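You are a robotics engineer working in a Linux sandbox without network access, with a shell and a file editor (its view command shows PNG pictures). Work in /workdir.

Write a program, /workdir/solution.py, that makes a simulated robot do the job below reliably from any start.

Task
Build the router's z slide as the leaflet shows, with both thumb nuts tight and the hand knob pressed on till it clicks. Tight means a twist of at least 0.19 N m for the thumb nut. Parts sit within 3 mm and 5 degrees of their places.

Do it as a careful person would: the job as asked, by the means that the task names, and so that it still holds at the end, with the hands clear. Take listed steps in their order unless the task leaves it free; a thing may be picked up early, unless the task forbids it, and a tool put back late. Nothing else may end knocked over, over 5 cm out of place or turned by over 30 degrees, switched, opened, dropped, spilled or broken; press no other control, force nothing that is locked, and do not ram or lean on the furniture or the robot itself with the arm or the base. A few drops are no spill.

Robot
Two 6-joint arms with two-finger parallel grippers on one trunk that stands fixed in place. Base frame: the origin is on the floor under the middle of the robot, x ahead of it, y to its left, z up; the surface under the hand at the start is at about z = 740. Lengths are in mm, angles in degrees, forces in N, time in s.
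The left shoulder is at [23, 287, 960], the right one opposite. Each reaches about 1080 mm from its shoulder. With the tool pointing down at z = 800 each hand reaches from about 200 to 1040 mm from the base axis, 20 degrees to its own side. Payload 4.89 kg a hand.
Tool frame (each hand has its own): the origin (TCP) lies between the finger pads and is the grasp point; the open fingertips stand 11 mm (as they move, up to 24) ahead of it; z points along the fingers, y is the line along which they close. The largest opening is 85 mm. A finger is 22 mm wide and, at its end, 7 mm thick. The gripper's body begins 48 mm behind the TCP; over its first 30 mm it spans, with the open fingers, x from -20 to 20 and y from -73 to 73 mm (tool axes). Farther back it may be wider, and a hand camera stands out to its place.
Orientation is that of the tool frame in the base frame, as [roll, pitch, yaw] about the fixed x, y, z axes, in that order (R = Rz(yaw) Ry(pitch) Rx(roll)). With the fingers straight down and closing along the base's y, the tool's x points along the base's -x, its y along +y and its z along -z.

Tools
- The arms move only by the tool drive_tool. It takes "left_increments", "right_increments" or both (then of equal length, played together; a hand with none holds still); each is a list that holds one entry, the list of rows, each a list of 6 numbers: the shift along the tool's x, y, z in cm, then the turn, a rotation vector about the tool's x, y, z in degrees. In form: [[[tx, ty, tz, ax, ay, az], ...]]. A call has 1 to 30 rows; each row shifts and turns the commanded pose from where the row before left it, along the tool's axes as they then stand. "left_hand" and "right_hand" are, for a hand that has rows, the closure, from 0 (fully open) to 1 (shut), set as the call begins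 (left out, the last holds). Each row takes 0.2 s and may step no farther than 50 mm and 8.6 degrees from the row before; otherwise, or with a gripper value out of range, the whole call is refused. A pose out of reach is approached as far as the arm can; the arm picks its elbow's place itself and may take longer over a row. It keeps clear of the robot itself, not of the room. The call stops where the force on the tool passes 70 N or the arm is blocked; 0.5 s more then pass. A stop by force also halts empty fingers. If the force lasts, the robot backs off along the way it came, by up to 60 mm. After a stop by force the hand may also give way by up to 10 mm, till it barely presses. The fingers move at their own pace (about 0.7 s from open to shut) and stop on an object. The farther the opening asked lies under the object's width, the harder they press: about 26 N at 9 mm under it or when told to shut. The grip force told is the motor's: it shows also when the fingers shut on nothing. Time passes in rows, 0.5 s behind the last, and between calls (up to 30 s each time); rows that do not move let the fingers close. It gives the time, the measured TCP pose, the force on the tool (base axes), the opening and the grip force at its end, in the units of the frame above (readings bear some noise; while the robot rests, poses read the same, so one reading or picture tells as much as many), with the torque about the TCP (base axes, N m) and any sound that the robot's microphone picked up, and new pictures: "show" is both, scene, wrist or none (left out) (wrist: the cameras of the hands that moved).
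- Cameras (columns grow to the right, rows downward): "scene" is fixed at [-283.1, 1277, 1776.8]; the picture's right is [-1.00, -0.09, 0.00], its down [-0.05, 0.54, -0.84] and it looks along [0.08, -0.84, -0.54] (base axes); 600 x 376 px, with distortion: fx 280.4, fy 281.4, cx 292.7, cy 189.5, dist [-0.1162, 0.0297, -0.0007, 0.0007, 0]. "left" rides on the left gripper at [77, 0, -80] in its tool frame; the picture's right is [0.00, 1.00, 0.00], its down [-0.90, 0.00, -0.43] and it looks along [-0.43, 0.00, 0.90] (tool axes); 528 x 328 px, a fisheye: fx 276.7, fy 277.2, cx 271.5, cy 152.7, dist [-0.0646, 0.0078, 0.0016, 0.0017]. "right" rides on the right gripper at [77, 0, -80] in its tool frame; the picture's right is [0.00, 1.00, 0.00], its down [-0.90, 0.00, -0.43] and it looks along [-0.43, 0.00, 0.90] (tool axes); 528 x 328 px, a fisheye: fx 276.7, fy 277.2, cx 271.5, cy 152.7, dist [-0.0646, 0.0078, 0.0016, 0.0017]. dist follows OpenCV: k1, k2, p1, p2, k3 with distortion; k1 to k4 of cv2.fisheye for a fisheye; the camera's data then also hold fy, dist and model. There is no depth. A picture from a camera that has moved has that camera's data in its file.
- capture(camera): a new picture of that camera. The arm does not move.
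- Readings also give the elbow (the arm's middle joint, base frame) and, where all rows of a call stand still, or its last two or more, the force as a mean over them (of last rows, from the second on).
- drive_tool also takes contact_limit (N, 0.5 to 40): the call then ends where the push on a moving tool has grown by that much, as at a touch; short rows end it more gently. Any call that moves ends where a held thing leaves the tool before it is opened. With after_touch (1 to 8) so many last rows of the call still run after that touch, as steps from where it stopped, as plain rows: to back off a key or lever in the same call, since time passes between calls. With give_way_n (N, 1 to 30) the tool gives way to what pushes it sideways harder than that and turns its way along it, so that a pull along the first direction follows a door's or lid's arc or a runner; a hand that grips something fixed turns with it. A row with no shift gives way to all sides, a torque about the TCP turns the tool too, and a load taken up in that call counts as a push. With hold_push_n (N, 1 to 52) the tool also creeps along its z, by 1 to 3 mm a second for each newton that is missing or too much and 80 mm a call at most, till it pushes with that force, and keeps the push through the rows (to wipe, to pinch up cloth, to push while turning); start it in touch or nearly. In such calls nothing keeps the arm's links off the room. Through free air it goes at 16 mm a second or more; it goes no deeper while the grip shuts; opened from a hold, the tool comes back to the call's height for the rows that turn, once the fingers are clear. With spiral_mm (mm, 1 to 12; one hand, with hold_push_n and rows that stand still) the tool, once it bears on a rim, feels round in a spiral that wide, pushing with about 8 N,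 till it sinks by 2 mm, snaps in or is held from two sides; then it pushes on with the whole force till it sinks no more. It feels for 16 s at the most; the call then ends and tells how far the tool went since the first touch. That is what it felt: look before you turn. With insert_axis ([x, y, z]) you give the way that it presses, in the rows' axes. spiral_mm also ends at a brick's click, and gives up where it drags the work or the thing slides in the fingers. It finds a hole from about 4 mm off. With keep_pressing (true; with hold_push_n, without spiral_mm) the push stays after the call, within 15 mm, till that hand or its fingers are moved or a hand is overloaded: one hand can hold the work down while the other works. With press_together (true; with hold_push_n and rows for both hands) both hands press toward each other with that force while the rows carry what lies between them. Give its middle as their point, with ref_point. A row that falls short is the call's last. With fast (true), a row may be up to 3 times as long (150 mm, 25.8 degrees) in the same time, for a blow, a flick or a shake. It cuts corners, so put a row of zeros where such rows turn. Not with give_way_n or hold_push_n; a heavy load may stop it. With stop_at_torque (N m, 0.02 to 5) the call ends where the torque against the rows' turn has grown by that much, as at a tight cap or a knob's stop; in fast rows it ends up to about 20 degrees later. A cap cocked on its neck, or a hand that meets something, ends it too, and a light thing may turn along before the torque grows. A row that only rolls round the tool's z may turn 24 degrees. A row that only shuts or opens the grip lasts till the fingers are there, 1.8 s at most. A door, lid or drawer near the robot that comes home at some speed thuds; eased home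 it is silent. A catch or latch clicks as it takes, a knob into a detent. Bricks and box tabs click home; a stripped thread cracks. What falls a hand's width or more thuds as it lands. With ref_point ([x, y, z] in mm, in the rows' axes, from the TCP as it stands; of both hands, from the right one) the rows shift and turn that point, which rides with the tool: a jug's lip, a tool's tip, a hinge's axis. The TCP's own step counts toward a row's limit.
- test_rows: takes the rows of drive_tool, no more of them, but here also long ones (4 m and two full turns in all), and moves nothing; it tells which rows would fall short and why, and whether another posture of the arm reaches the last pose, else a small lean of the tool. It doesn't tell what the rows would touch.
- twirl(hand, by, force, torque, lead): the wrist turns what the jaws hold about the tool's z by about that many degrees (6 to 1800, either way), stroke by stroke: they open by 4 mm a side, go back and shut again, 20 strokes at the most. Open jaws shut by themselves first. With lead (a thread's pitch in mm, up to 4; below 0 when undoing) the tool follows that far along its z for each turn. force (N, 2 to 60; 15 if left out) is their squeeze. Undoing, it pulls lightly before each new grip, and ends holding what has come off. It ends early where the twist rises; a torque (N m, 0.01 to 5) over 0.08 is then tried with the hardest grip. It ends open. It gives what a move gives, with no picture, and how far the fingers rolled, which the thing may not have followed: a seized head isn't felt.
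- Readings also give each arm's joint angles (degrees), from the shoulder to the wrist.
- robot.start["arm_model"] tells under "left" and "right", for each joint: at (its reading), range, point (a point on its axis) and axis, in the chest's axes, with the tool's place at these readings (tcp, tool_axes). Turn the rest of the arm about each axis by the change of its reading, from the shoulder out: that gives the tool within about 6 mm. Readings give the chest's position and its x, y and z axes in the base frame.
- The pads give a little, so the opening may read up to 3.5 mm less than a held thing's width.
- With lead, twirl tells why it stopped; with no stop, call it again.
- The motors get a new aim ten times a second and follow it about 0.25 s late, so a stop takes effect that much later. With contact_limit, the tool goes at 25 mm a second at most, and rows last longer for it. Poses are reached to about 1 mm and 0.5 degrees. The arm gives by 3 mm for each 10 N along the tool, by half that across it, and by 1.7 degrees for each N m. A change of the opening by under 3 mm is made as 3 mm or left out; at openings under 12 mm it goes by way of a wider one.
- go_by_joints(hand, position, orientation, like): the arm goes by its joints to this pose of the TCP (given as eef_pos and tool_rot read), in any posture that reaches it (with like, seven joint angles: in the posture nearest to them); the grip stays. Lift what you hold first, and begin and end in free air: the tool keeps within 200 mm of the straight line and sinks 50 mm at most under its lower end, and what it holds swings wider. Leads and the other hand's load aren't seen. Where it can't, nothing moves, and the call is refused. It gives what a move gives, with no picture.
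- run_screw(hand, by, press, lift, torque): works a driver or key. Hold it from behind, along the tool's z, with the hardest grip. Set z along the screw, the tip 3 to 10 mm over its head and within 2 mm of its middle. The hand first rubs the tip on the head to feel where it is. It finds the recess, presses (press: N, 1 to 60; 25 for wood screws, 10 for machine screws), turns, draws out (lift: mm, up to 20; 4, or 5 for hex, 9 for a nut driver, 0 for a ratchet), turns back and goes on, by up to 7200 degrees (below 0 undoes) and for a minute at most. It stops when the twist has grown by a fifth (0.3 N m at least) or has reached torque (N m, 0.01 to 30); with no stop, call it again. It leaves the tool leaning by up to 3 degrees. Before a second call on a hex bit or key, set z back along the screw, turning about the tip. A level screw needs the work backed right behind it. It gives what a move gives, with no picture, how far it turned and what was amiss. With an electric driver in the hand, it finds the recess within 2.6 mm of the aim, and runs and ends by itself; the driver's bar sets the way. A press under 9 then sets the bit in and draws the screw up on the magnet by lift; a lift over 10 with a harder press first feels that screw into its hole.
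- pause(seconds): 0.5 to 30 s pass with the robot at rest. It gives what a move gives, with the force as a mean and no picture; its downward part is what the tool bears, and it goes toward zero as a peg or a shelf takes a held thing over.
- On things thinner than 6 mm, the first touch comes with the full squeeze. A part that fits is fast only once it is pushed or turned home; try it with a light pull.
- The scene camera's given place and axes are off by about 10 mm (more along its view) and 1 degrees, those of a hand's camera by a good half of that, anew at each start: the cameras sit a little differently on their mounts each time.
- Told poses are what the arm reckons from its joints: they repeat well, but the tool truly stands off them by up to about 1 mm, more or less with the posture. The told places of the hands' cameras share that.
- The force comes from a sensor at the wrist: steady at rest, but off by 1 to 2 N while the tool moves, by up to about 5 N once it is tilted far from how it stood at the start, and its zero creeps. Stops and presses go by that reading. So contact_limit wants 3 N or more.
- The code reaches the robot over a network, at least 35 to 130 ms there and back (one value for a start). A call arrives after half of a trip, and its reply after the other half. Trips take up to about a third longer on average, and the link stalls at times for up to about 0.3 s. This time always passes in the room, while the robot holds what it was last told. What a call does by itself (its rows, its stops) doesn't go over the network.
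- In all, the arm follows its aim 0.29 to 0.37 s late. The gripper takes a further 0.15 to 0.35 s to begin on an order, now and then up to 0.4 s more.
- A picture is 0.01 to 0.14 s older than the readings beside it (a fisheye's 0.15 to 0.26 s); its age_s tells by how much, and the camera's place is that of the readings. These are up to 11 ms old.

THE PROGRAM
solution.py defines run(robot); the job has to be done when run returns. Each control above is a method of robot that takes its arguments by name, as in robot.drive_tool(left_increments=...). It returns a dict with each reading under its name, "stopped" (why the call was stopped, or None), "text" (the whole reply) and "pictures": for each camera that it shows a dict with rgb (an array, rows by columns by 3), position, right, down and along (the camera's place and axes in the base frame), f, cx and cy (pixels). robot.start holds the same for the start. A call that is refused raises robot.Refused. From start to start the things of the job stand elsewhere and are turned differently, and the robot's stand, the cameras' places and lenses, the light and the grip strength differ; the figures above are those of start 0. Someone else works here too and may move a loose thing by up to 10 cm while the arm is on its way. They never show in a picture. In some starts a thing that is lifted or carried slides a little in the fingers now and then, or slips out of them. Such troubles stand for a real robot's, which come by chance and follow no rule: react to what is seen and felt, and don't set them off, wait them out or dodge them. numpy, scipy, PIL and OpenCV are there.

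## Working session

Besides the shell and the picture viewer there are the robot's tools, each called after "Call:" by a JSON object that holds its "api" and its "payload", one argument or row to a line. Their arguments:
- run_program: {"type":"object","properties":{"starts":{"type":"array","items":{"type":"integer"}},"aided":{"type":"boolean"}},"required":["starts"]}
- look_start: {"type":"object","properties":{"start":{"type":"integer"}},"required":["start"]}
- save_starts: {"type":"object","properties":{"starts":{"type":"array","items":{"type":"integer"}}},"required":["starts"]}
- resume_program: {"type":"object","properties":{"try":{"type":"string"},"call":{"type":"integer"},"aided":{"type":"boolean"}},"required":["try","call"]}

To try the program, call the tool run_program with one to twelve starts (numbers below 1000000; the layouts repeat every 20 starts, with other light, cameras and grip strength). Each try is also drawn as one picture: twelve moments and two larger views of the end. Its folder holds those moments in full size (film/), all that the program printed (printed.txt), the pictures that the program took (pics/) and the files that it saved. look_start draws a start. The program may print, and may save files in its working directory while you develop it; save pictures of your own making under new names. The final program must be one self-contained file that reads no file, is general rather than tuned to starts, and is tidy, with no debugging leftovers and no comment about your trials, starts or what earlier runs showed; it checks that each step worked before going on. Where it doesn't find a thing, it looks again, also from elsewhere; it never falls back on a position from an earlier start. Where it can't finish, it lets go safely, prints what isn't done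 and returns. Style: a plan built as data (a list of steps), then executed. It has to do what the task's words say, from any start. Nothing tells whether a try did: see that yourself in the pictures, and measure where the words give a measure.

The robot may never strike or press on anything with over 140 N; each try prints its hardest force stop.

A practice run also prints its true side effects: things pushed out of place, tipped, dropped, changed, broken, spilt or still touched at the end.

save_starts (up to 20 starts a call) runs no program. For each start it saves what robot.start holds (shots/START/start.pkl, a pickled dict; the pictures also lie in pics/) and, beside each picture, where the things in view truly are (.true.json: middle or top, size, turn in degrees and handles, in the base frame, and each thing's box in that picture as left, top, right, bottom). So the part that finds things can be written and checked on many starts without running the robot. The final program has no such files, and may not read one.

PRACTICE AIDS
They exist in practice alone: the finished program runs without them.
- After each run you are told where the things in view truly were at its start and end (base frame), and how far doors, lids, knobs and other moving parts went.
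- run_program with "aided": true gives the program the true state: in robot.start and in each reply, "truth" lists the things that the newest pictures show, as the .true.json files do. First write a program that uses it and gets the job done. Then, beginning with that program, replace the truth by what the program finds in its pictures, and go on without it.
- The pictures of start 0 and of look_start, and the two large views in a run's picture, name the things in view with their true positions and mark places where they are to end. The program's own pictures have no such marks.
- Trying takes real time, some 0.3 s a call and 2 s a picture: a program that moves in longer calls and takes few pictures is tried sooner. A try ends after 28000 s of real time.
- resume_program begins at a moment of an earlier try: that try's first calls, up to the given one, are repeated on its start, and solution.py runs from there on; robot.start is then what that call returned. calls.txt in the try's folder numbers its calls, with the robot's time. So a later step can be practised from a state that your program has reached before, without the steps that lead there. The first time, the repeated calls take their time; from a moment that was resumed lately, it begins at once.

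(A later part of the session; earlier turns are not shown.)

```bash
mkdir -p /workdir/src && cd /workdir && cat > src/a_data.py <<'EOF'
"""Builds the router's z slide as its leaflet shows.

Lengths are in mm and angles in degrees. A pose of a hand is the array
(x, y, z, yaw, pitch): the line along which the jaws close is always level, and
the pitch is a turn about that line.
"""
from collections import namedtuple
from dataclasses import dataclass
from itertools import product

import cv2
import numpy as np
from scipy import ndimage
from scipy.optimize import least_squares, minimize
from scipy.spatial.transform import Rotation

# ---------------------------------------------------------------- the plan

TABLE = 740.0

# part: what is fitted.       y: its place along the base.
# seat: height of its middle over the table when it is set on.
# mouth: height of the hole, rod or stud that it meets first.
# slack: how far over its seat it may be let go.      then: what follows.
Step = namedtuple("Step", "name part y seat mouth slack then")
PLAN = [
    Step("lower bearing", "bearing", 0, 32.5, 34, 3.0, "tamp"),
    Step("first guide rod", "rod", -34, 77, 34, 6, "tamp"),
    Step("second guide rod", "rod", 34, 77, 34, 6, "tamp"),
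    Step("first buffer", "buffer", -34, 39, 138, 70, "let slide"),
    Step("second buffer", "buffer", 34, 39, 138, 70, "let slide"),
    Step("carriage", "carriage", 0, 58, 138, 8, "let slide"),
    Step("first bush", "bush", -34, 62.5, 138, 15, "tamp"),
    Step("second bush", "bush", 34, 62.5, 138, 15, "tamp"),
    Step("lead screw", "screw", 0, 97, 72, 3, "tamp"),
    Step("top bridge", "bridge", 0, 133, 165, 3, "tamp"),
    Step("upper bearing", "bearing", 0, 138.5, 165, 3.0, "tamp"),
    Step("first thumb nut", "nut", -62, 153, 152, 3, "tighten"),
    Step("second thumb nut", "nut", 62, 153, 152, 3, "tighten"),
    Step("spacer", "spacer", 0, 147, 165, 6, "tamp"),
    Step("hand knob", "knob", 0, 163, 165, 4, "click"),
]

# ---------------------------------------------------------------- the things

# An upright prism in a thing's own frame: a rectangle with rounded corners.
Solid = namedtuple("Solid", "x y half_x half_y radius low high")


def disc(diameter, low, high, x=0, y=0):
    return Solid(x, y, 0, 0, diameter / 2, low, high)


def block(size_x, size_y, low, high, x=0, y=0):
    return Solid(x, y, size_x / 2, size_y / 2, 0, low, high)


# A part's frame lies in its middle, a fixture's on the table under its middle.
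SHAPES = {
    "bearing": [disc(22, -3.5, 3.5)],
    "rod": [disc(10, -61, 61)],
    "buffer": [disc(20, -5, 5)],
    "carriage": [block(96, 36, -14, 14)],
    "bush": [disc(15.5, -17.5, 9.5), disc(22, 9.5, 17.5)],
    "screw": [disc(8, -68, 68), disc(10.2, -37, -25), disc(22, -25, -21.5)],
    "bridge": [block(148, 40, -7, 7)],
    "nut": [disc(15, -7.5, -2.5), disc(26, -2.5, 7.5)],
    "spacer": [disc(16, -5, 5)],
    "knob": [disc(19, -10, -4), disc(38, -4, 10)],
    "base": [block(96, 190, 0, 12), block(40, 148, 12, 34)]
    + [disc(12, 34, 126, y=y) for y in (-62, 62)]
    + [disc(6, 126, 152, y=y) for y in (-62, 62)],
    "rack": [block(48, 170, 0, 34)],
    "board": [block(120, 176, 0, 8)]
    + [disc(diameter, 8, high, x, y) for x in (-35, 35)
       for diameter, high, y in ((15, 16, 55), (8, 20, 55), (9, 14, 0), (8, 26, -55))],
    "leaflet": [block(193 - 0.7 * z, 420, z, z + 12, x=96 + 0.2 * z) for z in range(0, 265, 12)],
}

# width: across the jaws.      depth: of the fingertips under its top.
# squeeze: the opening asked.  shaft: what stands out of it once it is fitted.
Grip = namedtuple("Grip", "width depth squeeze shaft")
GRIPS = {
    "bearing": Grip(22, 4.2, 0, 8),
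    "rod": Grip(10, 30, 0, 0),
    "buffer": Grip(20, 7.5, 16.5, 10),
    "carriage": Grip(36, 12, 0, 0),
    "bush": Grip(22, 8, 0, 10),
    "screw": Grip(8, 34, 0, 0),
    "bridge": Grip(40, 11, 0, 8),
    "nut": Grip(26, 10.5, 0, 6),
    "spacer": Grip(16, 7, 0, 8),
    "knob": Grip(38, 13, 0, 0),
}

UP = np.array([0.0, 0.0, 1.0])
TOOL_DOWN = np.diag([-1.0, 1.0, -1.0])
CAMERA_AT = np.array([77.0, 0.0, -80.0])


class Mishap(Exception):
    """A move did not go as planned; the step is tried again."""


def about_z(angle):
    c, s = np.cos(np.radians(angle)), np.sin(np.radians(angle))
    return np.array([[c, -s, 0], [s, c, 0], [0, 0, 1]])


def tool_axes(yaw, pitch):
    c, s = np.cos(np.radians(pitch)), np.sin(np.radians(pitch))
    return about_z(yaw) @ np.array([[c, 0, -s], [0, 1, 0], [s, 0, c]]) @ TOOL_DOWN


def heading(vector):
    return np.degrees(np.arctan2(vector[1], vector[0]))


def raised(pose, by):
    return pose + [0, 0, by, 0, 0]


def outline(solid):
    """Points round the lower and the upper edge of a solid."""
    if solid.radius:
        angles = np.arange(24) * np.pi / 12
        ring = solid.radius * np.c_[np.cos(angles), np.sin(angles)]
    else:
        side = np.linspace(-1, 1, 8, endpoint=False)
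        ones = np.ones(8)
        square = np.c_[np.r_[side, ones, -side, -ones], np.r_[-ones, side, ones, -side]]
        ring = square * [solid.half_x, solid.half_y]
    ring = ring + [solid.x, solid.y]
    return np.vstack([np.c_[ring, np.full(len(ring), z)] for z in (solid.low, solid.high)])


OUTLINES = {kind: [outline(solid) for solid in solids] for kind, solids in SHAPES.items()}


@dataclass(eq=False)
class Thing:
    kind: str
    pos: np.ndarray
    rot: np.ndarray
    fitted: bool = False

    def at(self, local):
        return self.pos + np.asarray(local, float) @ self.rot.T

    @property
    def hulls(self):
        return [self.at(points) for points in OUTLINES[self.kind]]

    @property
    def points(self):
        return np.vstack(self.hulls)

    @property
    def half_height(self):
        return max(solid.high for solid in SHAPES[self.kind])

    @property
    def is_round(self):
        return SHAPES[self.kind][0].radius > 0

    @property
    def tilt(self):
        return np.degrees(np.arccos(np.clip(self.rot[2, 2], -1, 1)))

    def seen_from(self, pos, rot):
        """The same thing, told in the frame at pos with the axes rot."""
        return Thing(self.kind, (self.pos - pos) @ rot, rot.T @ self.rot)

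    def carried_by(self, pos, rot):
        """The reverse of seen_from."""
        return Thing(self.kind, pos + rot @ self.pos, rot @ self.rot)


EOF
cat > src/b_arm.py <<'EOF'
# ---------------------------------------------------------------- the arms

STILL = [[0.0] * 6]


def tip_ahead(opening):
    """How far the fingertips stand ahead of the TCP."""
    return np.sqrt(57.5 ** 2 - (opening / 2 - 5.5) ** 2) - 33


def hand_cloud(opening):
    """Points on the fingers, gripper body, wrist and camera, in the tool frame."""
    tip, pad = tip_ahead(opening), opening / 2
    cuts = [(tip, 11, pad, pad + 7), (tip - 18, 11, pad, pad + 8), (tip - 34, 13, pad, pad + 11),
            (tip - 42, 19.5, pad, pad + 24), (tip - 48, 19.5, pad, pad + 32), (-48, 20, 0, 73),
            (-78, 38, 0, 70), (-130, 50, 0, 50), (-190, 70, 0, 70)]
    points = []
    for z, half_x, inner, outer in cuts:
        gap = 3 if z > -60 else 6
        xs = np.linspace(-half_x, half_x, int(2 * half_x / gap) + 2)
        ys = np.linspace(inner, outer, int((outer - inner) / gap) + 2)
        points += [(x, side * y, z) for x, y, side in product(xs, ys, (-1, 1))]
    for along, y, back in product(np.linspace(-42, 24, 13), np.linspace(-24, 24, 9), (0, 28)):
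        points.append(CAMERA_AT + along * np.array([0.9, 0, 0.43]) + back * np.array([0.43, 0, -0.9]) + [0, y, 0])
    return np.array(points)


def between(start, end, step, turn=8.0):
    """Poses that lead from start (left out) to end in small steps."""
    change = end - start
    count = max(np.linalg.norm(change[:3]) / step, np.linalg.norm(change[3:]) / turn, 1)
    return list(np.linspace(start, end, int(np.ceil(count)) + 1)[1:])


class Arm:
    """One arm. It keeps track of the pose that the robot has been commanded to."""

    def __init__(self, robot, side):
        self.robot, self.side = robot, side
        self.sign = 1 if side == "left" else -1
        self.reply = robot.start
        self.heard = ""
        self.mount = np.zeros(6)
        self.base = None
        self.held = None
        self.pose = np.zeros(5)
        self.take_measured_pose()

    def read(self, name):
        return np.array(self.reply[f"{self.side}_{name}"], float)

    @property
    def pos(self):
        return self.read("eef_pos")

    @property
    def rot(self):
        return Rotation.from_euler("xyz", self.read("tool_rot"), degrees=True).as_matrix()

    @property
    def opening(self):
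        return float(self.read("grip_width"))

    def take_measured_pose(self):
        self.aim_pos, self.aim_rot, self.readings = self.pos, self.rot, 1
        yaw = heading(self.aim_rot[:, 1]) - 90
        yaw += 360 * np.round((self.pose[3] - yaw) / 360)
        ahead = self.aim_rot[:, 2] @ about_z(yaw)
        self.pose = np.r_[self.aim_pos, yaw, np.degrees(np.arctan2(ahead[0], -ahead[2]))]

    def blend_measured_pose(self):
        """Averages out the error in what the commanded pose is thought to be."""
        self.readings = min(self.readings + 1, 5)
        turn = Rotation.from_matrix(self.aim_rot.T @ self.rot).as_rotvec() / self.readings
        self.aim_pos = self.aim_pos + (self.pos - self.aim_pos) / self.readings
        self.aim_rot = self.aim_rot @ Rotation.from_rotvec(turn).as_matrix()

    def reaches(self, pose):
        """Whether the pose lies well within the arm's length and its wrist's range."""
        axes = tool_axes(*pose[3:])
        wrist = pose[:3] - 242 * axes[:, 2] - [60, 420 * self.sign, 960]
        radius = np.hypot(*wrist[:2])
        if radius < 280:
            return False
        swing = heading(wrist) + self.sign * np.degrees(np.arcsin(134 / radius))
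        outward, across, _ = about_z(swing).T
        link = np.cross(axes[:, 2], across)
        if np.linalg.norm(link) < 0.45:
            return False
        link /= np.linalg.norm(link)
        end = wrist - 100 * link
        return np.hypot(end @ outward, end[2]) < 808 and axes[:, 0] @ link < 0.97 and abs(pose[3] - swing) < 170

    def call(self, control, **arguments):
        self.reply = getattr(self.robot, control)(**arguments)
        self.heard += " ".join(line for line in self.reply["text"].splitlines() if "heard" in line)
        return self.reply

    def drive(self, rows, opening=None, **options):
        options[f"{self.side}_increments"] = [rows]
        if opening is not None:
            options[f"{self.side}_hand"] = float(np.clip(1 - opening / 85, 0, 1))
        return self.call("drive_tool", **options)

    def set_opening(self, opening):
        for _ in range(3):
            if not self.drive(STILL, opening)["stopped"]:
                break
            self.take_measured_pose()

    def move(self, *poses, step=35.0, free=True, **options):
        """Goes through the poses. Returns False where a contact_limit ended the move."""
        path = [self.pose]
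        for pose in poses:
            path += between(path[-1], pose, step)
        while len(path) > 1:
            leg, path = path[1:29], path[28:]
            rows, pos, rot = [], self.aim_pos, self.aim_rot
            for pose in leg:
                axes = tool_axes(*pose[3:])
                turn = Rotation.from_matrix(rot.T @ axes).as_rotvec(degrees=True)
                rows.append(np.r_[(pose[:3] - pos) @ rot / 10, turn].tolist())
                pos, rot = pose[:3], axes
            reply = self.drive(rows + STILL, **options)
            if reply["stopped"] and "as much as was asked" in reply["stopped"]:
                self.rest_on_line(leg[-1])
                return False
            if reply["stopped"] or "out of reach" in reply["text"]:
                self.take_measured_pose()
                raise Mishap(reply["stopped"] or "a pose was out of reach")
            self.pose, self.aim_pos, self.aim_rot = leg[-1], pos, rot
        if free:
            self.blend_measured_pose()
        return True

    def rest_on_line(self, goal):
        """After a touch the commanded pose lies on the way to the goal, as far as the tool got."""
        way = goal - self.pose
        share = (self.pos - self.pose[:3]) @ way[:3] / max(way[:3] @ way[:3], 1e-6)
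        self.pose = self.pose + np.clip(share, -0.2, 1) * way
        self.aim_pos, self.aim_rot = self.pose[:3], tool_axes(*self.pose[3:])

    def feel_down(self, z, limit=6.0, step=1.5):
        """Sinks to the height z. Returns False if something is met before."""
        return self.move(raised(self.pose, z - self.pose[2]), step=step, free=False, contact_limit=limit)

    def rise(self, by, **options):
        self.move(raised(self.pose, by), step=15, free=False, **options)

    def look(self):
        reply = self.call("capture", camera=self.side)
        return View(reply["pictures"][self.side], self)


# ---------------------------------------------------------------- room to move

class Relief:
    """How high things stand over each millimetre of the table, grown sideways by a margin."""

    CORNER, SIZE = np.array([100, -800]), np.array([1300, 1700])

    def __init__(self, things, margin):
        self.map = np.full(self.SIZE, TABLE, np.float32)
        hulls = [hull for thing in things for hull in thing.hulls]
        for hull in sorted(hulls, key=lambda points: points[:, 2].max()):
            corners = cv2.convexHull(np.round((hull[:, :2] - self.CORNER)[:, ::-1] * 16).astype(np.int32))
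            top = float(hull[:, 2].max())
            cv2.fillConvexPoly(self.map, corners, top, shift=4)
            if margin:
                cv2.polylines(self.map, [corners], True, top, 2 * margin, shift=4)

    def floor(self, pose, cloud):
        """The height down to which the TCP can sink at this pose before the cloud touches."""
        points = cloud @ tool_axes(*pose[3:]).T
        cells = np.clip(np.round(points[:, :2] + pose[:2] - self.CORNER).astype(int), 0, self.SIZE - 1)
        return float((self.map[cells[:, 0], cells[:, 1]] - points[:, 2]).max())


class Room:
    """Tells where a hand has room among some things."""

    MARGINS = (1, 2, 3, 5, 8)

    def __init__(self, things):
        self.reliefs = [Relief(things, margin) for margin in self.MARGINS]
        self.wide = Relief(things, 14)

    def floor(self, pose, cloud):
        return self.reliefs[1].floor(pose, cloud) + 1

    def clearance(self, pose, cloud):
        """The widest margin that the hand keeps when it comes straight down to the pose."""
        best = 0
        for margin, relief in zip(self.MARGINS, self.reliefs):
            if relief.floor(pose, cloud) + 0.9 > pose[2]:
                break
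            best = margin
        return best

    def route(self, arm, goal, cloud):
        """A short and low way from the arm's pose to a place right over the goal."""
        start, best = arm.pose, None
        vias = [None] + [goal + [x, y, 0, 0, 0] for x, y in product((-220, -90, 70), (-130, 0, 130))]
        for via in vias:
            stops = [start, goal] if via is None else [start, via, goal]
            path = np.array([start] + [pose for a, b in zip(stops, stops[1:]) for pose in between(a, b, 12, 5)])
            path[:, 2] = [self.wide.floor(pose, cloud) + 14 for pose in path]
            ends = np.maximum(path[[0, -1], 2], [start[2], goal[2]])
            path[:, 2] = ndimage.maximum_filter1d(path[:, 2], 3)
            path[[0, -1], 2] = np.maximum(path[[0, -1], 2], ends)
            rising, falling = np.maximum.accumulate(path[:, 2]), np.maximum.accumulate(path[::-1, 2])[::-1]
            path[:, 2] = np.minimum(rising, falling)
            cost = len(path) * 12 + 4 * path[:, 2].max() + 2 * path[:, 2].mean()
            if (best is None or cost < best[0]) and all(arm.reaches(pose) for pose in path[2::2]):
                best = cost, path
        if best is None:
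            raise Mishap("no way was found for the hand")
        return best[1]


EOF
cat > src/d_job.py <<'EOF'
# ---------------------------------------------------------------- choosing how to move a part

# pick, place: poses of the hand.      gap: opening of the jaws on the way to the part.
# final: whether the place is the part's own, or only a stop on the table.
Move = namedtuple("Move", "arm pick gap place final cost")
YAWS = np.arange(-172.5, 173, 7.5)


def lean_of(part, yaw):
    """The pitch by which the part's axis leans, as a hand at this yaw sees it."""
    axis = part.rot[:, 2] @ about_z(yaw)
    return np.degrees(np.arctan2(-axis[0], axis[2]))


def grasp_pose(part, yaw, pitch):
    """The pose in which a hand with this yaw and pitch takes the part."""
    grip, axes = GRIPS[part.kind], tool_axes(yaw, pitch)
    corner = 11 * abs(np.sin(np.radians(pitch)))
    if part.tilt < 40:
        tips = part.at([0, 0, part.half_height - grip.depth])
        tips[2] += 11 * abs(np.sin(np.radians(pitch - lean_of(part, yaw))))
    else:
        station = part.half_height - min(grip.depth / 2 + 6 * (grip.depth > 20), part.half_height)
        middle = part.at([0, 0, station])
        lowest = part.points[:, 2].min() + 1.6 + corner
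        tips = middle + axes[:, 2] * min(8, (middle[2] - lowest) / -axes[2, 2])
    return np.r_[tips - tip_ahead(grip.width) * axes[:, 2], yaw, pitch]


def grasps(part, room):
    """All ways to take the part, as (pose, gap, cost)."""
    width = GRIPS[part.kind].width
    if part.is_round and not 8 < part.tilt < 172:
        yaws = YAWS
    else:
        along = heading(part.rot[:, 2 if part.is_round else 0]) % 180
        yaws = (along, along - 180)
    pitches = (0, 8, -8, 16, -16, 24, -24) if part.tilt < 8 else range(-60, 37, 4)
    clouds = {gap: hand_cloud(gap) for gap in (width + 12, width + 6)}
    for yaw, pitch in product(yaws, pitches):
        pose = grasp_pose(part, yaw, pitch)
        clear, gap = max((room.clearance(pose, cloud) + 0.1 * gap, gap) for gap, cloud in clouds.items())
        clear -= 0.1 * gap
        if clear > 0.5:
            yield pose, gap, 12 / clear + abs(pitch) / 6 + abs(yaw) / 120 + 1.0 * (gap < width + 12)


def held_in(part, pose):
    """The part in the tool frame, once the jaws have shut on it at the pose."""
    held = part.seen_from(pose[:3], tool_axes(*pose[3:]))
    held.pos[1] = 0
    return held


def pose_to_put(held, middle, yaw, pitch):
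    return np.r_[middle - tool_axes(yaw, pitch) @ held.pos, yaw, pitch]


class Chooser:
    """Finds the best arm, grasp and way of putting for a part."""

    def __init__(self, arms, others, part, step):
        self.arms, self.part, self.step = arms, part, step
        self.others = others
        self.room = Room(others)
        self.cloud = hand_cloud(GRIPS[part.kind].width + 7)
        self.grasps = sorted(grasps(part, self.room), key=lambda grasp: grasp[2])

    def best(self):
        part = self.part
        ways = [(self.put_in_place, self.upright)] if part.tilt < 8 or part.kind == "rod" else []
        ways += [(self.put_on_table, self.upright), (self.put_on_table, lambda lean: 0)]
        for put, turn in ways:
            moves, places = [], {}
            for arm, (pick, gap, cost) in product(self.arms, self.grasps):
                if not (arm.reaches(pick) and arm.reaches(raised(pick, 50))):
                    continue
                pitch = pick[4] + turn(lean_of(part, pick[3]))
                key = arm.side, pick[4], round(pitch)
                if key not in places and -62 < pitch < 38:
                    places[key] = list(put(arm, held_in(part, pick), pitch))
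                for place, more in places.get(key, []):
                    total = cost + more + abs(pitch) / 6 + abs(place[3] - pick[3]) / 150
                    total += abs(part.pos[1] - 250 * arm.sign) / 400
                    moves.append(Move(arm, pick, gap, place, put == self.put_in_place, total))
            if moves:
                return min(moves, key=lambda move: move.cost)
        raise Mishap(f"no hand can take the {part.kind} where it lies")

    def upright(self, lean):
        """The change of pitch that stands the part up, or lays it down if it is upside down."""
        return -lean if abs(lean) < 135 else 90 - 180 * (lean > 0)

    def put_in_place(self, arm, held, pitch):
        step, base = self.step, arm.base
        seat = base.at([0, step.y, step.seat])
        hover = step.mouth + held.half_height - step.seat + 25
        for yaw in YAWS if held.is_round else heading(base.rot[:, 0]) + np.array([-90, 90]):
            pose = pose_to_put(held, seat, yaw, pitch)
            short = max(self.room.floor(pose, self.cloud) - pose[2], 0)
            if short <= step.slack + 0.5 and arm.reaches(raised(pose, hover)):
                clear = self.room.clearance(raised(pose, short), self.cloud)
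                yield pose, short / 8 + 12 / max(clear, 1)

    def put_on_table(self, arm, held, pitch):
        spot = self.free_spot()
        for yaw in YAWS[1::4] if held.is_round else (-90, 0, 90):
            lowest = held.carried_by(0, tool_axes(yaw, pitch))
            middle = np.r_[spot, TABLE + lowest.pos[2] - lowest.points[:, 2].min()]
            pose = pose_to_put(held, middle, yaw, pitch)
            if arm.reaches(pose) and arm.reaches(raised(pose, 50)):
                clear = self.room.clearance(raised(pose, 3), self.cloud)
                if clear:
                    yield pose, 12 / clear + abs(yaw) / 120

    def free_spot(self):
        """The most open place on the table before the base that both arms reach."""
        if not hasattr(self, "spot"):
            base = self.arms[0].base
            taken = np.vstack([thing.points[:, :2] for thing in self.others])
            spots = [np.array([base.pos[0] - back, y]) for back in range(100, 201, 10) for y in range(-160, 221, 10)]
            spots = [spot for spot in spots if all(arm.reaches(np.r_[spot, TABLE + 150, 0, 0]) for arm in self.arms)]
            self.spot = max(spots, key=lambda spot: min(np.linalg.norm(taken - spot, axis=1).min(), 110)
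                            - 0.05 * np.linalg.norm(spot - base.pos[:2] + [150, 0]))
        return self.spot


# ---------------------------------------------------------------- doing the job

SEARCH = [np.zeros(2)] + [ring * 1.1 * about_z(360 * k / count)[:2, 0]
                          for ring, count in ((1, 6), (2, 12), (3, 16)) for k in range(count)]


class Job:
    def __init__(self, robot):
        self.arms = [Arm(robot, "left"), Arm(robot, "right")]
        self.fixtures, self.parts = {}, []
        self.eyes = Eyes(self, robot.start)

    def things(self, but=None):
        return [thing for thing in [*self.fixtures.values(), *self.parts] if thing is not but]

    # -- getting about

    def travel(self, arm, goal, opening=None):
        """Takes the hand, and what it holds, over everything to the goal."""
        for other in self.arms:
            if other is not arm:
                self.park(other)
        self.go(arm, goal, opening)

    def go(self, arm, goal, opening=None):
        cloud = hand_cloud(arm.opening)
        if opening is not None:
            cloud = np.vstack([cloud, hand_cloud(opening)])
        if arm.held:
            cloud = np.vstack([cloud, arm.held.points])
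        path = Room(self.things()).route(arm, goal, cloud)
        if path[0, 2] > arm.pose[2] + 1:
            arm.rise(path[0, 2] - arm.pose[2])
        if not arm.held:
            path = [*path[:-1:2], path[-1]]
        arm.move(*path[1:], opening=opening)
        if arm.pose[2] > goal[2] + 0.5:
            arm.move(goal, step=12)

    def park(self, arm):
        home = np.array([420.0, 470 * arm.sign, 1000, 0, 0])
        if np.abs(arm.pose - home).max() > 5:
            self.go(arm, home)

    # -- taking a part

    def take(self, step):
        """Picks up a part for the step. Returns the move that it is part of."""
        part = self.eyes.find(step.part)
        move = Chooser(self.arms, self.things(but=part), part, step).best()
        arm, grip = move.arm, GRIPS[part.kind]
        print(f"  take {part.kind} {part.pos.round(1)} tilt {part.tilt:.0f} {arm.side} pick {move.pick.round(1)} gap {move.gap} place {move.place.round(1)} final {move.final} cost {move.cost:.1f}")
        self.travel(arm, raised(move.pick, min(grip.depth, 12) + 34), move.gap)
        self.eyes.confirm(arm, part)
        yaw = move.pick[3]
        if not part.is_round:
            yaw += (heading(part.rot[:, 0]) - yaw + 90) % 180 - 90
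        pick = grasp_pose(part, yaw, move.pick[4])
        arm.move(raised(pick, min(grip.depth, 12) + 22))
        if not arm.feel_down(pick[2], limit=7, step=4) and arm.pose[2] > pick[2] + 1.5:
            raise Mishap(f"the fingers met something on the way down to the {part.kind}")
        held = held_in(part, np.r_[arm.pos, pick[3:]])
        arm.set_opening(grip.squeeze)
        arm.held = held
        self.parts.remove(part)
        self.check_hold(arm)
        return move

    def check_hold(self, arm):
        grip = GRIPS[arm.held.kind]
        if not max(grip.width - 4.5, grip.squeeze + 0.5) < arm.opening < grip.width + 2:
            raise Mishap(f"the jaws do not hold the {arm.held.kind} (opening {arm.opening:.1f})")

    def let_go(self, arm):
        """Opens the jaws a little. Returns the part as it was held."""
        part = arm.held.carried_by(arm.pos, arm.rot)
        arm.held = None
        arm.set_opening(GRIPS[part.kind].width + 7)
        return part

    def set_down(self, move):
        arm = move.arm
        self.travel(arm, raised(move.place, 20))
        self.check_hold(arm)
        arm.feel_down(move.place[2] - 3, limit=4)
        self.parts.append(self.let_go(arm))
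        arm.rise(30)

    # -- fitting a part

    def fit(self, move, step):
        arm, (yaw, pitch) = move.arm, move.place[3:]
        seat = arm.base.at([0, step.y, step.seat])
        approach = step.mouth + arm.held.half_height - step.seat
        self.travel(arm, raised(pose_to_put(arm.held, seat, yaw, pitch), approach + 12))
        self.check_hold(arm)
        self.eyes.check_held(arm)
        goal = pose_to_put(arm.held, seat, yaw, pitch)
        arm.move(raised(goal, approach + 5))
        floor = Room(self.things()).floor(goal, hand_cloud(GRIPS[step.part].width + 7))
        self.work_in(arm, max(goal[2] - 3, floor), goal[2] + step.slack + 1)
        self.check_hold(arm)
        part = Thing(step.part, seat, arm.base.rot @ about_z(90), fitted=True)
        {"tamp": self.tamp, "let slide": self.let_slide, "tighten": self.tighten, "click": self.click}[step.then](arm, part)
        self.parts.append(part)

    def work_in(self, arm, lowest, enough):
        """Sinks towards the height lowest, and feels about where the part catches above enough."""
        centre, level, tries = arm.pose.copy(), np.inf, 0
        while not arm.feel_down(lowest) and arm.pose[2] > enough:
            print(f"  caught {arm.pose[2] - enough:.1f} over, try {tries}, f {arm.read('wrist_force')} dev {(arm.pos - arm.pose[:3]).round(1)}")
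            if arm.pose[2] < level - 2.5:
                centre, level, tries = arm.pose.copy(), arm.pose[2], 0
            tries += 1
            if tries == len(SEARCH):
                raise Mishap(f"the {arm.held.kind} does not go in")
            above = raised(arm.pose, 3)
            arm.move(above, np.r_[centre[:2] + SEARCH[tries], above[2:]], free=False)

    def let_slide(self, arm, part):
        self.let_go(arm)

    def press(self, arm, part, force):
        """Lets go of the part and presses on it with the fingertips. Returns how far it stands proud."""
        self.let_go(arm)
        shaft = GRIPS[part.kind].shaft
        opening = shaft + 4 if shaft else 0
        yaw, pitch = arm.pose[3:]
        tips = part.at([0, 0, part.half_height + 11 * abs(np.sin(np.radians(pitch)))])
        touch = np.r_[tips - tip_ahead(opening) * tool_axes(yaw, pitch)[:, 2], yaw, pitch]
        arm.rise(max(GRIPS[part.kind].depth + 4, touch[2] + 8 - arm.pose[2]))
        arm.move(np.r_[touch[:2], arm.pose[2:]], opening=opening)
        arm.set_opening(opening)
        arm.feel_down(touch[2] - 2 - 0.4 * force, limit=force, step=1)
        return arm.pos[2] - touch[2]

    def tamp(self, arm, part):
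        proud = self.press(arm, part, 6)
        print(f"  TAMP {part.kind} {proud:.1f} f {arm.read('wrist_force')}")

    def click(self, arm, part):
        arm.heard = ""
        proud = self.press(arm, part, 32)
        print(f"  CLICK {proud:.1f} f {arm.read('wrist_force')} {arm.heard}")

    def tighten(self, arm, part):
        start = arm.pos[2]
        for _ in range(6):
            reply = arm.call("twirl", hand=arm.side, by=1800, lead=1.0, torque=0.3)
            arm.take_measured_pose()
            if "torque asked" in reply["text"] or "hold nothing" in reply["text"]:
                break
        arm.held = None
        part.pos[2] -= 5.5
        print(f"  TIGHT ran {start - arm.pos[2]:.1f}")

    # -- the steps

    def do(self, step):
        for _ in range(8):
            try:
                move = self.take(step)
                if move.final:
                    return self.fit(move, step)
                self.set_down(move)
            except Mishap as mishap:
                print(f"{step.name}: {mishap}")
                self.recover()
        raise Mishap("too many tries")

    def recover(self):
        for arm in self.arms:
            if arm.held:
                self.let_go(arm)
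        self.eyes.survey()

    def run(self):
        todo = list(PLAN)
        try:
            self.eyes.get_bearings()
            while todo:
                print("STEP", todo[0].name)
                self.do(todo[0])
                todo.pop(0)
        except Mishap as mishap:
            print(f"Stopped: {mishap}. Not done: {', '.join(step.name for step in todo)}.")
        for arm in self.arms:
            self.park(arm)


def run(robot):
    Job(robot).run()
EOF
cat > dev/stub.py <<'EOF'
class View:
    def __init__(s, pic, arm): s.truth = arm.reply['truth']
NAMES = {'ball bearing': 'bearing', 'guide rod': 'rod', 'rubber buffer': 'buffer', 'carriage': 'carriage', 'flanged bush': 'bush', 'lead screw': 'screw', 'top bridge': 'bridge', 'thumb nut': 'nut', 'spacer': 'spacer', 'hand knob': 'knob'}
def look_pose(target, distance, yaw, slant):
    """camera looks at target from this distance; slant from the vertical"""
    pitch = slant - 25.5
    axes = tool_axes(yaw, pitch)
    along = axes @ [-0.43, 0, 0.903]
    return np.r_[target - distance * along - axes @ CAMERA_AT, yaw, pitch]
class Eyes:
    def __init__(s, job, start):
        s.job = job; s.start = start
    def thing(s, t):
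        k = NAMES[t['name']]; c = np.array(t['centre'], float); R = about_z(t['yaw'])
        if t['tilt'] > 35: return None
        if t['tilt'] > 5:
            b = s.job.fixtures['board']; p = min([b.at([x, 55, 0]) for x in (-35, 35)], key=lambda p: np.linalg.norm(p - c))
            R = about_z(heading(c - p)) @ Rotation.from_euler('y', t['tilt'], degrees=True).as_matrix()
        return Thing(k, c, R)
    def get_bearings(s):
        job = s.job
        T = {t['name']: t for t in s.start['truth']}
        rack = np.array([*T['lead screw']['centre'][:2], TABLE]); base = rack - [50, 215, 0]
        job.fixtures = dict(base=Thing('base', base, np.eye(3)), rack=Thing('rack', rack, np.eye(3)), board=Thing('board', base + [10, -215, 0], np.eye(3)),
                            leaflet=Thing('leaflet', base + [155, 20, 0], np.eye(3)))
        job.parts = [Thing('rod', rack + [0, y, 75], np.eye(3)) for y in (-55, 0, 55)]
        for arm in job.arms: arm.base = job.fixtures['base']
        s.survey(True)
    def views(s, arm, cal):
        job = s.job; b = job.fixtures['base'].pos; out = []
        for dx, dy, dist, yaw, slant in [(-130, 220, 310, 0, 5), (70, 230, 330, 0, 22), (-110, 0, 300, 0, 10)]:
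            for sl in range(slant, 56, 5):
                p = look_pose(b + [dx, dy * arm.sign, 0], dist, yaw, sl)
                if arm.reaches(p): job.travel(arm, p, 85); out.append(arm.look()); break
        if cal:
            room = Room(job.things()); cloud = hand_cloud(85)
            for yaw in (60, 0, -60):
                for dist, sl in product((215, 245, 280, 330), range(22, 56, 6)):
                    p = look_pose(b + [0, 0, 50], dist, yaw * arm.sign, sl)
                    if arm.reaches(p) and room.wide.floor(p, cloud) + 10 < p[2]: job.travel(arm, p, 85); out.append(arm.look()); break
        return out
    def survey(s, cal=False):
        job = s.job; seen = {}
        for arm in job.arms:
            for v in s.views(arm, cal):
                for t in v.truth: seen[t['name'], tuple(t['centre'])] = t
        job.parts = [p for p in job.parts if p.fitted]; fitted = list(job.parts)
        for t in seen.values():
            if t['name'] == 'slide leaflet':
                R = about_z(t['yaw'] + 90); job.fixtures['leaflet'] = Thing('leaflet', np.array([*t['centre'][:2], TABLE]) - R @ [96, 0, 0], R)
            if t['name'] not in NAMES: continue
            p = s.thing(t)
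            if p is None: print('LYING', t); continue
            if not any(q.kind == p.kind and np.linalg.norm(q.pos - p.pos) < 8 for q in job.parts): job.parts.append(p)
    def find(s, kind):
        job = s.job; b = job.fixtures['base'].pos
        L = [p for p in job.parts if p.kind == kind and not p.fitted]
        if not L: raise Mishap('not found')
        part = min(L, key=lambda p: np.linalg.norm(p.pos - b))
        room = Room(job.things()); cloud = hand_cloud(85)
        arms = sorted(job.arms, key=lambda a: abs(part.pos[1] - 250 * a.sign))
        for dist, sl, arm in product((190, 230, 280), range(5, 56, 10), arms):
            p = look_pose(part.pos, dist, 0, sl)
            if arm.reaches(p) and room.wide.floor(p, cloud) + 10 < p[2]: break
        job.travel(arm, p, 85); s.confirm(arm, part, 12)
        return part
    def confirm(s, arm, part, tol=4):
        for t in arm.look().truth:
            if NAMES.get(t['name']) == part.kind and np.linalg.norm(t['centre'] - part.pos) < tol:
                p = s.thing(t)
                if p: part.pos, part.rot = p.pos, p.rot; return
        raise Mishap('MOVED ' + part.kind)
    def check_held(s, arm):
        part = arm.held.carried_by(arm.pos, arm.rot)
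        L = [t for t in arm.look().truth if NAMES.get(t['name']) == part.kind]
        if not L: print('  HELD unseen'); return
        t = min(L, key=lambda t: np.linalg.norm(t['centre'] - part.pos)); d = (t['centre'] - part.pos) @ arm.rot
        print('  HELD', part.kind, d.round(1), t['tilt'], 'SLID' if abs(d).max() > 2 or t['tilt'] > 2 else '')
        if abs(d).max() > 2: arm.held.pos = arm.held.pos + d * [1, 0, 1]
EOF
cat > dev/logger.py <<'EOF'


class _Log:
    def __init__(s, robot):
        s._r = robot; s.start = robot.start; s.Refused = robot.Refused; s._f = open('log.txt', 'w'); s._n = 0; s._truth = None
    def __getattr__(s, name):
        def call(**kw):
            import pickle
            r = getattr(s._r, name)(**kw); s._n += 1
            side = 'left' if 'left_increments' in kw or kw.get('hand') == 'left' or kw.get('camera') == 'left' else 'right'
            a = {k: v for k, v in kw.items() if not k.endswith('increments') and k not in ('hand', 'camera') and v is not None}
            if side + '_increments' in kw:
                rows = np.array(kw[side + '_increments'][0]); a['d'] = (rows[:, :3].sum(0) * 10).round(1).tolist(); a['n'] = len(rows)
            x = [x for x in r['text'].split('\n') if not x.startswith(('left_', 'right_', 'chest', 'clock')) and 'joints allow' not in x]
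            x = ' '.join(x).replace("the force on the tool changed by as much as was asked; the commanded pose now lies on the row's line, as far along as the tool got", 'TOUCH')
            g = lambda k: r.get(side + '_' + k)
            aa = ' '.join(f"{k.replace(side + '_', '')}={round(v, 2) if isinstance(v, float) else v}" for k, v in a.items())
            for c, p in r.get('pictures', {}).items():
                job = globals().get('_job'); arm = job and job.arms[c == 'right']
                st = job and dict(held=arm.held and (arm.held.kind, arm.held.pos, arm.held.rot), mount=arm.mount, base=arm.base and (arm.base.pos, arm.base.rot), things=[(t.kind, t.pos, t.rot, t.fitted) for t in job.things()])
                p = dict(p, rgb=cv2.imencode('.png', p['rgb'])[1])
                import sys
                pickle.dump(dict(pic=p, side=c, truth=r.get('truth'), state=st, by=[sys._getframe(k).f_code.co_name for k in (3, 4)], read={k: v for k, v in r.items() if k not in ('pictures', 'text', 'truth')}), open(f'p{s._n}.pkl', 'wb'))
            tr = ''
            if r.get('truth') and g('eef_pos'):
                t = min(r['truth'], key=lambda t: np.linalg.norm(np.array(t['centre']) - g('eef_pos') + [0, 0, 24]))
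                if np.linalg.norm(np.array(t['centre']) - g('eef_pos')) < 90: tr = f" [{t['name'].split()[-1]} {[int(v) for v in t['centre']]} {t['yaw']:.0f}/{t['tilt']}]"
            if name == 'capture': s._f.write(f"{s._n} {side[0]} PIC {x}\n")
            else: s._f.write(f"{s._n} {side[0]} {name[:5]} {aa} -> t={r.get('clock')} p={g('eef_pos')} r={g('tool_rot')} f={g('wrist_force')} w={g('grip_width')} g={g('grasp_force')}{tr} {x}\n".replace(', ', ','))
            s._f.flush()
            return r
        return call


def run(robot):
    import builtins, traceback
    log = _Log(robot); old = builtins.print
    def both(*a, **k):
        old(*a, file=log._f); log._f.flush()
    globals()['print'] = both
    np.set_printoptions(suppress=True, precision=1, linewidth=200)
    try:
        globals()['_job'] = Job(log); _job.run()
    except Exception:
        both(traceback.format_exc()); old(traceback.format_exc()[-300:])
    finally:
        log._f.close()
EOF
cat > build.sh <<'EOF'
#!/bin/bash
# build.sh stub|log|final
cd /workdir
case $1 in
 stub) cat src/a_data.py src/b_arm.py dev/stub.py src/d_job.py dev/logger.py > solution.py;;
 log) cat src/a_data.py src/b_arm.py src/c_*.py src/d_job.py dev/logger.py > solution.py;;
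 final) cat src/a_data.py src/b_arm.py src/c_*.py src/d_job.py > solution.py;;
esac
python3 -c "import solution" && wc -l solution.py
EOF
chmod +x build.sh; ./build.sh stub; df -h /workdir | tail -1; du -sh runs
```

```text
843 solution.py
/dev/vda        252G  1.7G   80G   2% /
193M	runs
```

Call:
{"api": "run_program", "payload": {
  "starts": [2,0],
  "aided": true
}}

```text
start 2: the program ran to its end; ended at 8 s after 3 calls; force stops 0; side effects: none; picture: runs/012_start2/film.png
truly, at the start (base frame, mm): ball bearing middle [692.0, -210.0, 754.0], turned -80.0 degrees; guide rod middle [745.0, 270.0, 809.0], turned -90.0 degrees; rubber buffer middle [900.0, -281.0, 745.0], turned 44.0 degrees; flanged bush middle [785.0, -322.0, 757.0], turned -3.0 degrees; ball bearing middle [720.0, -155.0, 752.0], turned -91.0 degrees; guide rod middle [745.0, 160.0, 809.0], turned -90.0 degrees; rubber buffer middle [755.0, -73.0, 745.0], turned -89.0 degrees; flanged bush middle [781.0, -19.0, 757.0], turned -153.0 degrees; carriage middle [520.0, -30.0, 754.0], turned 169.0 degrees; lead screw middle [745.0, 215.0, 816.0], turned -90.0 degrees; top bridge middle [824.0, 124.0, 747.0], turned 89.0 degrees; spacer middle [614.0, -86.0, 745.0], turned -109.0 degrees; thumb nut middle [655.0, 112.0, 748.0], turned -126.0 degrees; thumb nut middle [820.0, -159.0, 748.0], turned 164.0 degrees; hand knob middle [528.0, -316.0, 750.0], turned 72.0 degrees
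truly, at the end (base frame, mm): ball bearing middle [692.0, -210.0, 754.0], turned -80.0 degrees; guide rod middle [745.0, 270.0, 809.0], turned -90.0 degrees; rubber buffer middle [900.0, -281.0, 745.0], turned 44.0 degrees; flanged bush middle [785.0, -322.0, 757.0], turned -3.0 degrees; ball bearing middle [720.0, -155.0, 752.0], turned -91.0 degrees; guide rod middle [745.0, 160.0, 809.0], turned -90.0 degrees; rubber buffer middle [755.0, -73.0, 745.0], turned -89.0 degrees; flanged bush middle [781.0, -19.0, 757.0], turned -153.0 degrees; carriage middle [520.0, -30.0, 754.0], turned 169.0 degrees; lead screw middle [745.0, 215.0, 816.0], turned -90.0 degrees; top bridge middle [824.0, 124.0, 747.0], turned 89.0 degrees; spacer middle [614.0, -86.0, 745.0], turned -109.0 degrees; thumb nut middle [655.0, 112.0, 748.0], turned -126.0 degrees; hand knob middle [528.0, -316.0, 750.0], turned 72.0 degrees; flat box lid flap middle [670.0, 570.0, 741.0], turned to 0.0 degrees (shut 90.0, open 0.0); slide leaflet middle [975.0, 57.0, 873.0], turned -89.0 degrees
truly, parts that move: flat box lid flap turns from 90 (shut) to 0 (open) degrees: 0 at the start, 0 to 0 on the way, 0 at the end
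lution.py", line 240, in opening
    return float(self.read("grip_width"))
                 ~~~~~~~~~^^^^^^^^^^^^^^
  File "solution.py", line 228, in read
    return np.array(self.reply[f"{self.side}_{name}"], float)
                    ~~~~~~~~~~^^^^^^^^^^^^^^^^^^^^^^^
KeyError: 'left_grip_width'

start 0: the program ran to its end; ended at 8 s after 3 calls; force stops 0; side effects: none; picture: runs/012_start0/film.png
truly, at the start (base frame, mm): ball bearing middle [783.0, -206.0, 755.0], turned -83.0 degrees; guide rod middle [845.0, 270.0, 809.0], turned -90.0 degrees; rubber buffer middle [881.0, 42.0, 745.0], turned -39.0 degrees; flanged bush middle [991.0, -247.0, 757.0], turned -39.0 degrees; ball bearing middle [827.0, -178.0, 752.0], turned -86.0 degrees; guide rod middle [845.0, 160.0, 809.0], turned -90.0 degrees; rubber buffer middle [792.0, -262.0, 753.0], turned 91.0 degrees; flanged bush middle [691.0, -72.0, 757.0], turned 165.0 degrees; carriage middle [716.0, 241.0, 754.0], turned 9.0 degrees; lead screw middle [845.0, 215.0, 816.0], turned -90.0 degrees; top bridge middle [653.0, 48.0, 747.0], turned 11.0 degrees; spacer middle [685.0, -126.0, 745.0], turned -65.0 degrees; thumb nut middle [660.0, -209.0, 748.0], turned -152.0 degrees; thumb nut middle [627.0, -21.0, 748.0], turned 125.0 degrees; hand knob middle [870.0, -14.0, 750.0], turned -6.0 degrees
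truly, at the end (base frame, mm): ball bearing middle [783.0, -206.0, 755.0], turned -83.0 degrees; guide rod middle [845.0, 270.0, 809.0], turned -90.0 degrees; rubber buffer middle [881.0, 42.0, 745.0], turned -39.0 degrees; flanged bush middle [991.0, -247.0, 757.0], turned -39.0 degrees; ball bearing middle [827.0, -178.0, 752.0], turned -86.0 degrees; guide rod middle [845.0, 160.0, 809.0], turned -90.0 degrees; rubber buffer middle [792.0, -262.0, 753.0], turned 91.0 degrees; flanged bush middle [691.0, -72.0, 757.0], turned 165.0 degrees; carriage middle [716.0, 241.0, 754.0], turned 9.0 degrees; lead screw middle [845.0, 215.0, 816.0], turned -90.0 degrees; top bridge middle [653.0, 48.0, 747.0], turned 11.0 degrees; spacer middle [685.0, -126.0, 745.0], turned -65.0 degrees; thumb nut middle [660.0, -209.0, 748.0], turned -152.0 degrees; thumb nut middle [627.0, -21.0, 748.0], turned 125.0 degrees; hand knob middle [870.0, -14.0, 750.0], turned -6.0 degrees; flat box lid flap middle [770.0, 570.0, 741.0], turned to 0.0 degrees (shut 90.0, open 0.0)
truly, parts that move: flat box lid flap turns from 90 (shut) to 0 (open) degrees: 0 at the start, 0 to 0 on the way, 0 at the end
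lution.py", line 240, in opening
    return float(self.read("grip_width"))
                 ~~~~~~~~~^^^^^^^^^^^^^^
  File "solution.py", line 228, in read
    return np.array(self.reply[f"{self.side}_{name}"], float)
                    ~~~~~~~~~~^^^^^^^^^^^^^^^^^^^^^^^
KeyError: 'left_grip_width'
```

```bash
cd /workdir && python3 - <<'EOF'
import re
s=open('src/b_arm.py').read()
s=s.replace('''        reply = self.call("capture", camera=self.side)
        return View(reply["pictures"][self.side], self)''','''        return View(self.robot.capture(camera=self.side)["pictures"][self.side], self)''')
open('src/b_arm.py','w').write(s)
s=open('dev/stub.py').read()
s=s.replace("s.truth = arm.reply['truth']","s.truth = arm.robot._truth")
open('dev/stub.py','w').write(s)
s=open('dev/logger.py').read()
s=s.replace("s._n += 1\n","s._n += 1; s._truth = r.get('truth')\n")
s=s.replace("read={k: v for k, v in r.items() if k not in ('pictures', 'text', 'truth')}","read={k: v for k, v in (arm.reply if arm else r).items() if k not in ('pictures', 'text', 'truth', 'arm_model')}")
s=s.replace("[-300:]","[-150:]")
open('dev/logger.py','w').write(s)
EOF
./build.sh stub
```

```text
842 solution.py
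```

Call:
{"api": "run_program", "payload": {
  "starts": [2],
  "aided": true
}}

```text
start 2: the program ran to its end; ended at 1012 s after 474 calls; force stops 0; side effects: none; picture: runs/013_start2/film.png
truly, at the start (base frame, mm): ball bearing middle [692.0, -210.0, 754.0], turned -80.0 degrees; guide rod middle [745.0, 270.0, 809.0], turned -90.0 degrees; rubber buffer middle [900.0, -281.0, 745.0], turned 44.0 degrees; flanged bush middle [785.0, -322.0, 757.0], turned -3.0 degrees; ball bearing middle [720.0, -155.0, 752.0], turned -91.0 degrees; guide rod middle [745.0, 160.0, 809.0], turned -90.0 degrees; rubber buffer middle [755.0, -73.0, 745.0], turned -89.0 degrees; flanged bush middle [781.0, -19.0, 757.0], turned -153.0 degrees; carriage middle [520.0, -30.0, 754.0], turned 169.0 degrees; lead screw middle [745.0, 215.0, 816.0], turned -90.0 degrees; top bridge middle [824.0, 124.0, 747.0], turned 89.0 degrees; spacer middle [614.0, -86.0, 745.0], turned -109.0 degrees; thumb nut middle [655.0, 112.0, 748.0], turned -126.0 degrees; thumb nut middle [820.0, -159.0, 748.0], turned 164.0 degrees; hand knob middle [528.0, -316.0, 750.0], turned 72.0 degrees
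truly, at the end (base frame, mm): ball bearing middle [695.0, 0.0, 879.0], turned -78.0 degrees; guide rod middle [695.0, 34.0, 817.0], turned 180.0 degrees; flanged bush middle [695.0, 34.0, 803.0], turned -79.0 degrees; guide rod middle [695.0, -34.0, 817.0], turned 180.0 degrees; rubber buffer middle [695.0, -35.0, 779.0], turned -11.0 degrees; flanged bush middle [695.0, -34.0, 803.0], turned -130.0 degrees; carriage middle [695.0, 0.0, 798.0], turned 90.0 degrees; lead screw middle [695.0, 0.0, 837.0], turned -90.0 degrees; top bridge middle [695.0, 0.0, 873.0], turned 90.0 degrees; spacer middle [614.0, -86.0, 745.0], turned -109.0 degrees; thumb nut middle [655.0, 112.0, 748.0], turned -126.0 degrees; thumb nut middle [820.0, -159.0, 748.0], turned 164.0 degrees; hand knob middle [528.0, -316.0, 750.0], turned 72.0 degrees; flat box right lid wing middle [568.0, 664.0, 741.0], turned to 0.0 degrees (shut 90.0, open 0.0); flat box lid flap middle [670.0, 570.0, 741.0], turned to 0.0 degrees (shut 90.0, open 0.0); flat box lid middle [670.0, 667.0, 741.0], turned to 0.0 degrees (shut 90.0, open 0.0)
truly, parts that move: flat box lid flap turns from 90 (shut) to 0 (open) degrees: 0 at the start, 0 to 0 on the way, 0 at the end; flat box right lid wing turns from 90 (shut) to 0 (open) degrees: 0 at the start, 0 to 0 on the way, 0 at the end; flat box left lid wing turns from 90 (shut) to 0 (open) degrees: 0 at the start, 0 to 0 on the way, 0 at the end; flat box lid turns from 90 (shut) to 0 (open) degrees: 0 at the start, 0 to 0 on the way, 0 at the end
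```

```bash
cd /workdir && grep -v "^[0-9]" runs/013_start2/log.txt | cut -c1-200; grep -c heard runs/013_start2/log.txt; grep "heard\|left the tool" runs/013_start2/log.txt | cut -c1-250
```

```text
STEP lower bearing
  take bearing [ 720. -155.  752.] tilt 0 right pick [ 720.  -155.   775.5   -7.5    0. ] gap 34 place [695.    0.  796.  -52.5   0. ] final True cost 4.8
  HELD bearing [-0.6 -0.2  0.3] 0 
  TAMP bearing -0.5 f [ 0.  -0.4  0.4]
STEP first guide rod
  take rod [745. 160. 809.] tilt 0 left pick [745.  160.  864.5   0.    0. ] gap 22 place [695.  -34.  872.5 -90.    0. ] final True cost 3.8
  HELD rod [0.4 0.2 0.3] 0 
  TAMP rod -1.0 f [0.1 0.6 1.6]
STEP second guide rod
  take rod [745. 270. 809.] tilt 0 left pick [745.  270.  864.5   0.    0. ] gap 22 place [695.   34.  872.5 -90.    0. ] final True cost 3.6
  HELD rod [0.3 0.  0.2] 0 
  TAMP rod -1.0 f [0.1 0.  0.9]
STEP first buffer
  take buffer [755. -73. 745.] tilt 0 right pick [764.9 -73.  769.2   0.  -24. ] gap 32 place [697.6 -24.4 803.2  75.  -24. ] final True cost 25.5
  HELD buffer [ 0.4  0.  -0.9] 1 
STEP second buffer
  take buffer [ 900. -281.  745.] tilt 0 right pick [ 900.  -281.   766.8    0.     0. ] gap 32 place [695.   34.  800.8 -75.    0. ] final True cost 9.8
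  HELD buffer [ 0.7 -0.4 -0.2] 1 
STEP carriage
  take carriage [520. -30. 754.] tilt 0 right pick [520.  -30.  779.1 -11.    0. ] gap 48 place [695.    0.  823.1 -90.    0. ] final True cost 4.2
  HELD carriage [ 0.1 -0.4  0.3] 0 
STEP first bush
  take bush [781. -19. 757.] tilt 0 right pick [781.  -19.  790.7  52.5   0. ] gap 34 place [695.  -34.  836.2  75.    0. ] final True cost 6.7
  HELD bush [-0.4  0.1 -0.2] 0 
  TAMP bush 0.6 f [ 0.4 -0.5  1.2]
STEP second bush
  take bush [ 785. -322.  757.] tilt 0 right pick [ 785.  -322.   790.7    0.     0. ] gap 34 place [695.   34.  836.2 -75.    0. ] final True cost 6.2
  HELD bush [-0.   0.1 -0.2] 1 
  TAMP bush 0.7 f [0.  0.  0.9]
STEP lead screw
  take screw [745. 215. 816.] tilt 0 left pick [745.  215.  874.5   0.    0. ] gap 20 place [695.    0.  895.5   0.    0. ] final True cost 3.1
  HELD screw [0.2 0.5 0.1] 0 
  TAMP screw -0.6 f [-0.2 -0.6  1.5]
STEP top bridge
  take bridge [824. 124. 747.] tilt 0 left pick [824.  124.  765.6  89.    0. ] gap 52 place [695.    0.  891.6  90.    0. ] final True cost 4.1
  HELD bridge [-0.5  0.  -0.4] 0 
  TAMP bridge -0.8 f [-0.1  0.   0.9]
STEP upper bearing
  take bearing [ 692. -210.  754.] tilt 15 right pick [ 691.9 -209.8  780.4  -66.3    0. ] gap 34 place [528.2  11.8 769.  -15.   15. ] final False cost 6.6
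upper bearing: the jaws do not hold the bearing (opening 0.0)
  take bearing [ 695. -208.  752.] tilt 0 right pick [ 695.  -208.   775.5    0.     0. ] gap 34 place [695.   0. 902.   0.   0.] final True cost 3.4
upper bearing: stopped in row 4 (right hand): the held thing left the tool; the commanded pose is now the measured one
  take bearing [ 695. -197.  752.] tilt 0 right pick [ 695.  -197.   775.5    0.     0. ] gap 34 place [695.   0. 902.   0.   0.] final True cost 3.5
  HELD bearing [-0.2 -0.3  1.3] 0 
  TAMP bearing -0.1 f [0.  0.1 1.1]
STEP first thumb nut
  take nut [655. 112. 748.] tilt 0 left pick [655.  112.  769.  -67.5   0. ] gap 38 place [695.  -62.  914.  -67.5   0. ] final True cost 6.4
first thumb nut: the fingers met something on the way down to the nut
  take nut [655. 112. 748.] tilt 0 left pick [655.  112.  769.  -67.5   0. ] gap 38 place [695.  -62.  914.  -67.5   0. ] final True cost 6.4
first thumb nut: the fingers met something on the way down to the nut
  take nut [655. 112. 748.] tilt 0 left pick [655.  112.  769.  -67.5   0. ] gap 38 place [695.  -62.  914.  -67.5   0. ] final True cost 6.4
first thumb nut: the fingers met something on the way down to the nut
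  take nut [655. 112. 748.] tilt 0 left pick [655.  112.  769.  -67.5   0. ] gap 38 place [695.  -62.  914.  -67.5   0. ] final True cost 6.4
first thumb nut: the fingers met something on the way down to the nut
  take nut [655. 112. 748.] tilt 0 left pick [655.  112.  769.  -67.5   0. ] gap 38 place [695.  -62.  914.  -67.5   0. ] final True cost 6.4
first thumb nut: the fingers met something on the way down to the nut
  take nut [655. 112. 748.] tilt 0 left pick [655.  112.  769.  -67.5   0. ] gap 38 place [695.  -62.  914.  -67.5   0. ] final True cost 6.4
first thumb nut: the fingers met something on the way down to the nut
  take nut [655. 112. 748.] tilt 0 left pick [655.  112.  769.  -67.5   0. ] gap 38 place [695.  -62.  914.  -67.5   0. ] final True cost 6.4
first thumb nut: the fingers met something on the way down to the nut
  take nut [655. 112. 748.] tilt 0 left pick [655.  112.  769.  -67.5   0. ] gap 38 place [695.  -62.  914.  -67.5   0. ] final True cost 6.4
first thumb nut: the fingers met something on the way down to the nut
Stopped: too many tries. Not done: first thumb nut, second thumb nut, spacer, hand knob.
0
263 r drive d=[-0.2,208.0,-151.0] n=25 -> t=565.6 p=[695.2,-174.8,801.8] r=[180.0,0.1,179.9] f=[0.5,-0.3,-0.7] w=0.0 g=23.7 [bearing [695,-197,752] -80/0] stopped in row 4 (right hand): the held thing left the tool; the commanded pose is now the meas
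upper bearing: stopped in row 4 (right hand): the held thing left the tool; the commanded pose is now the measured one
```

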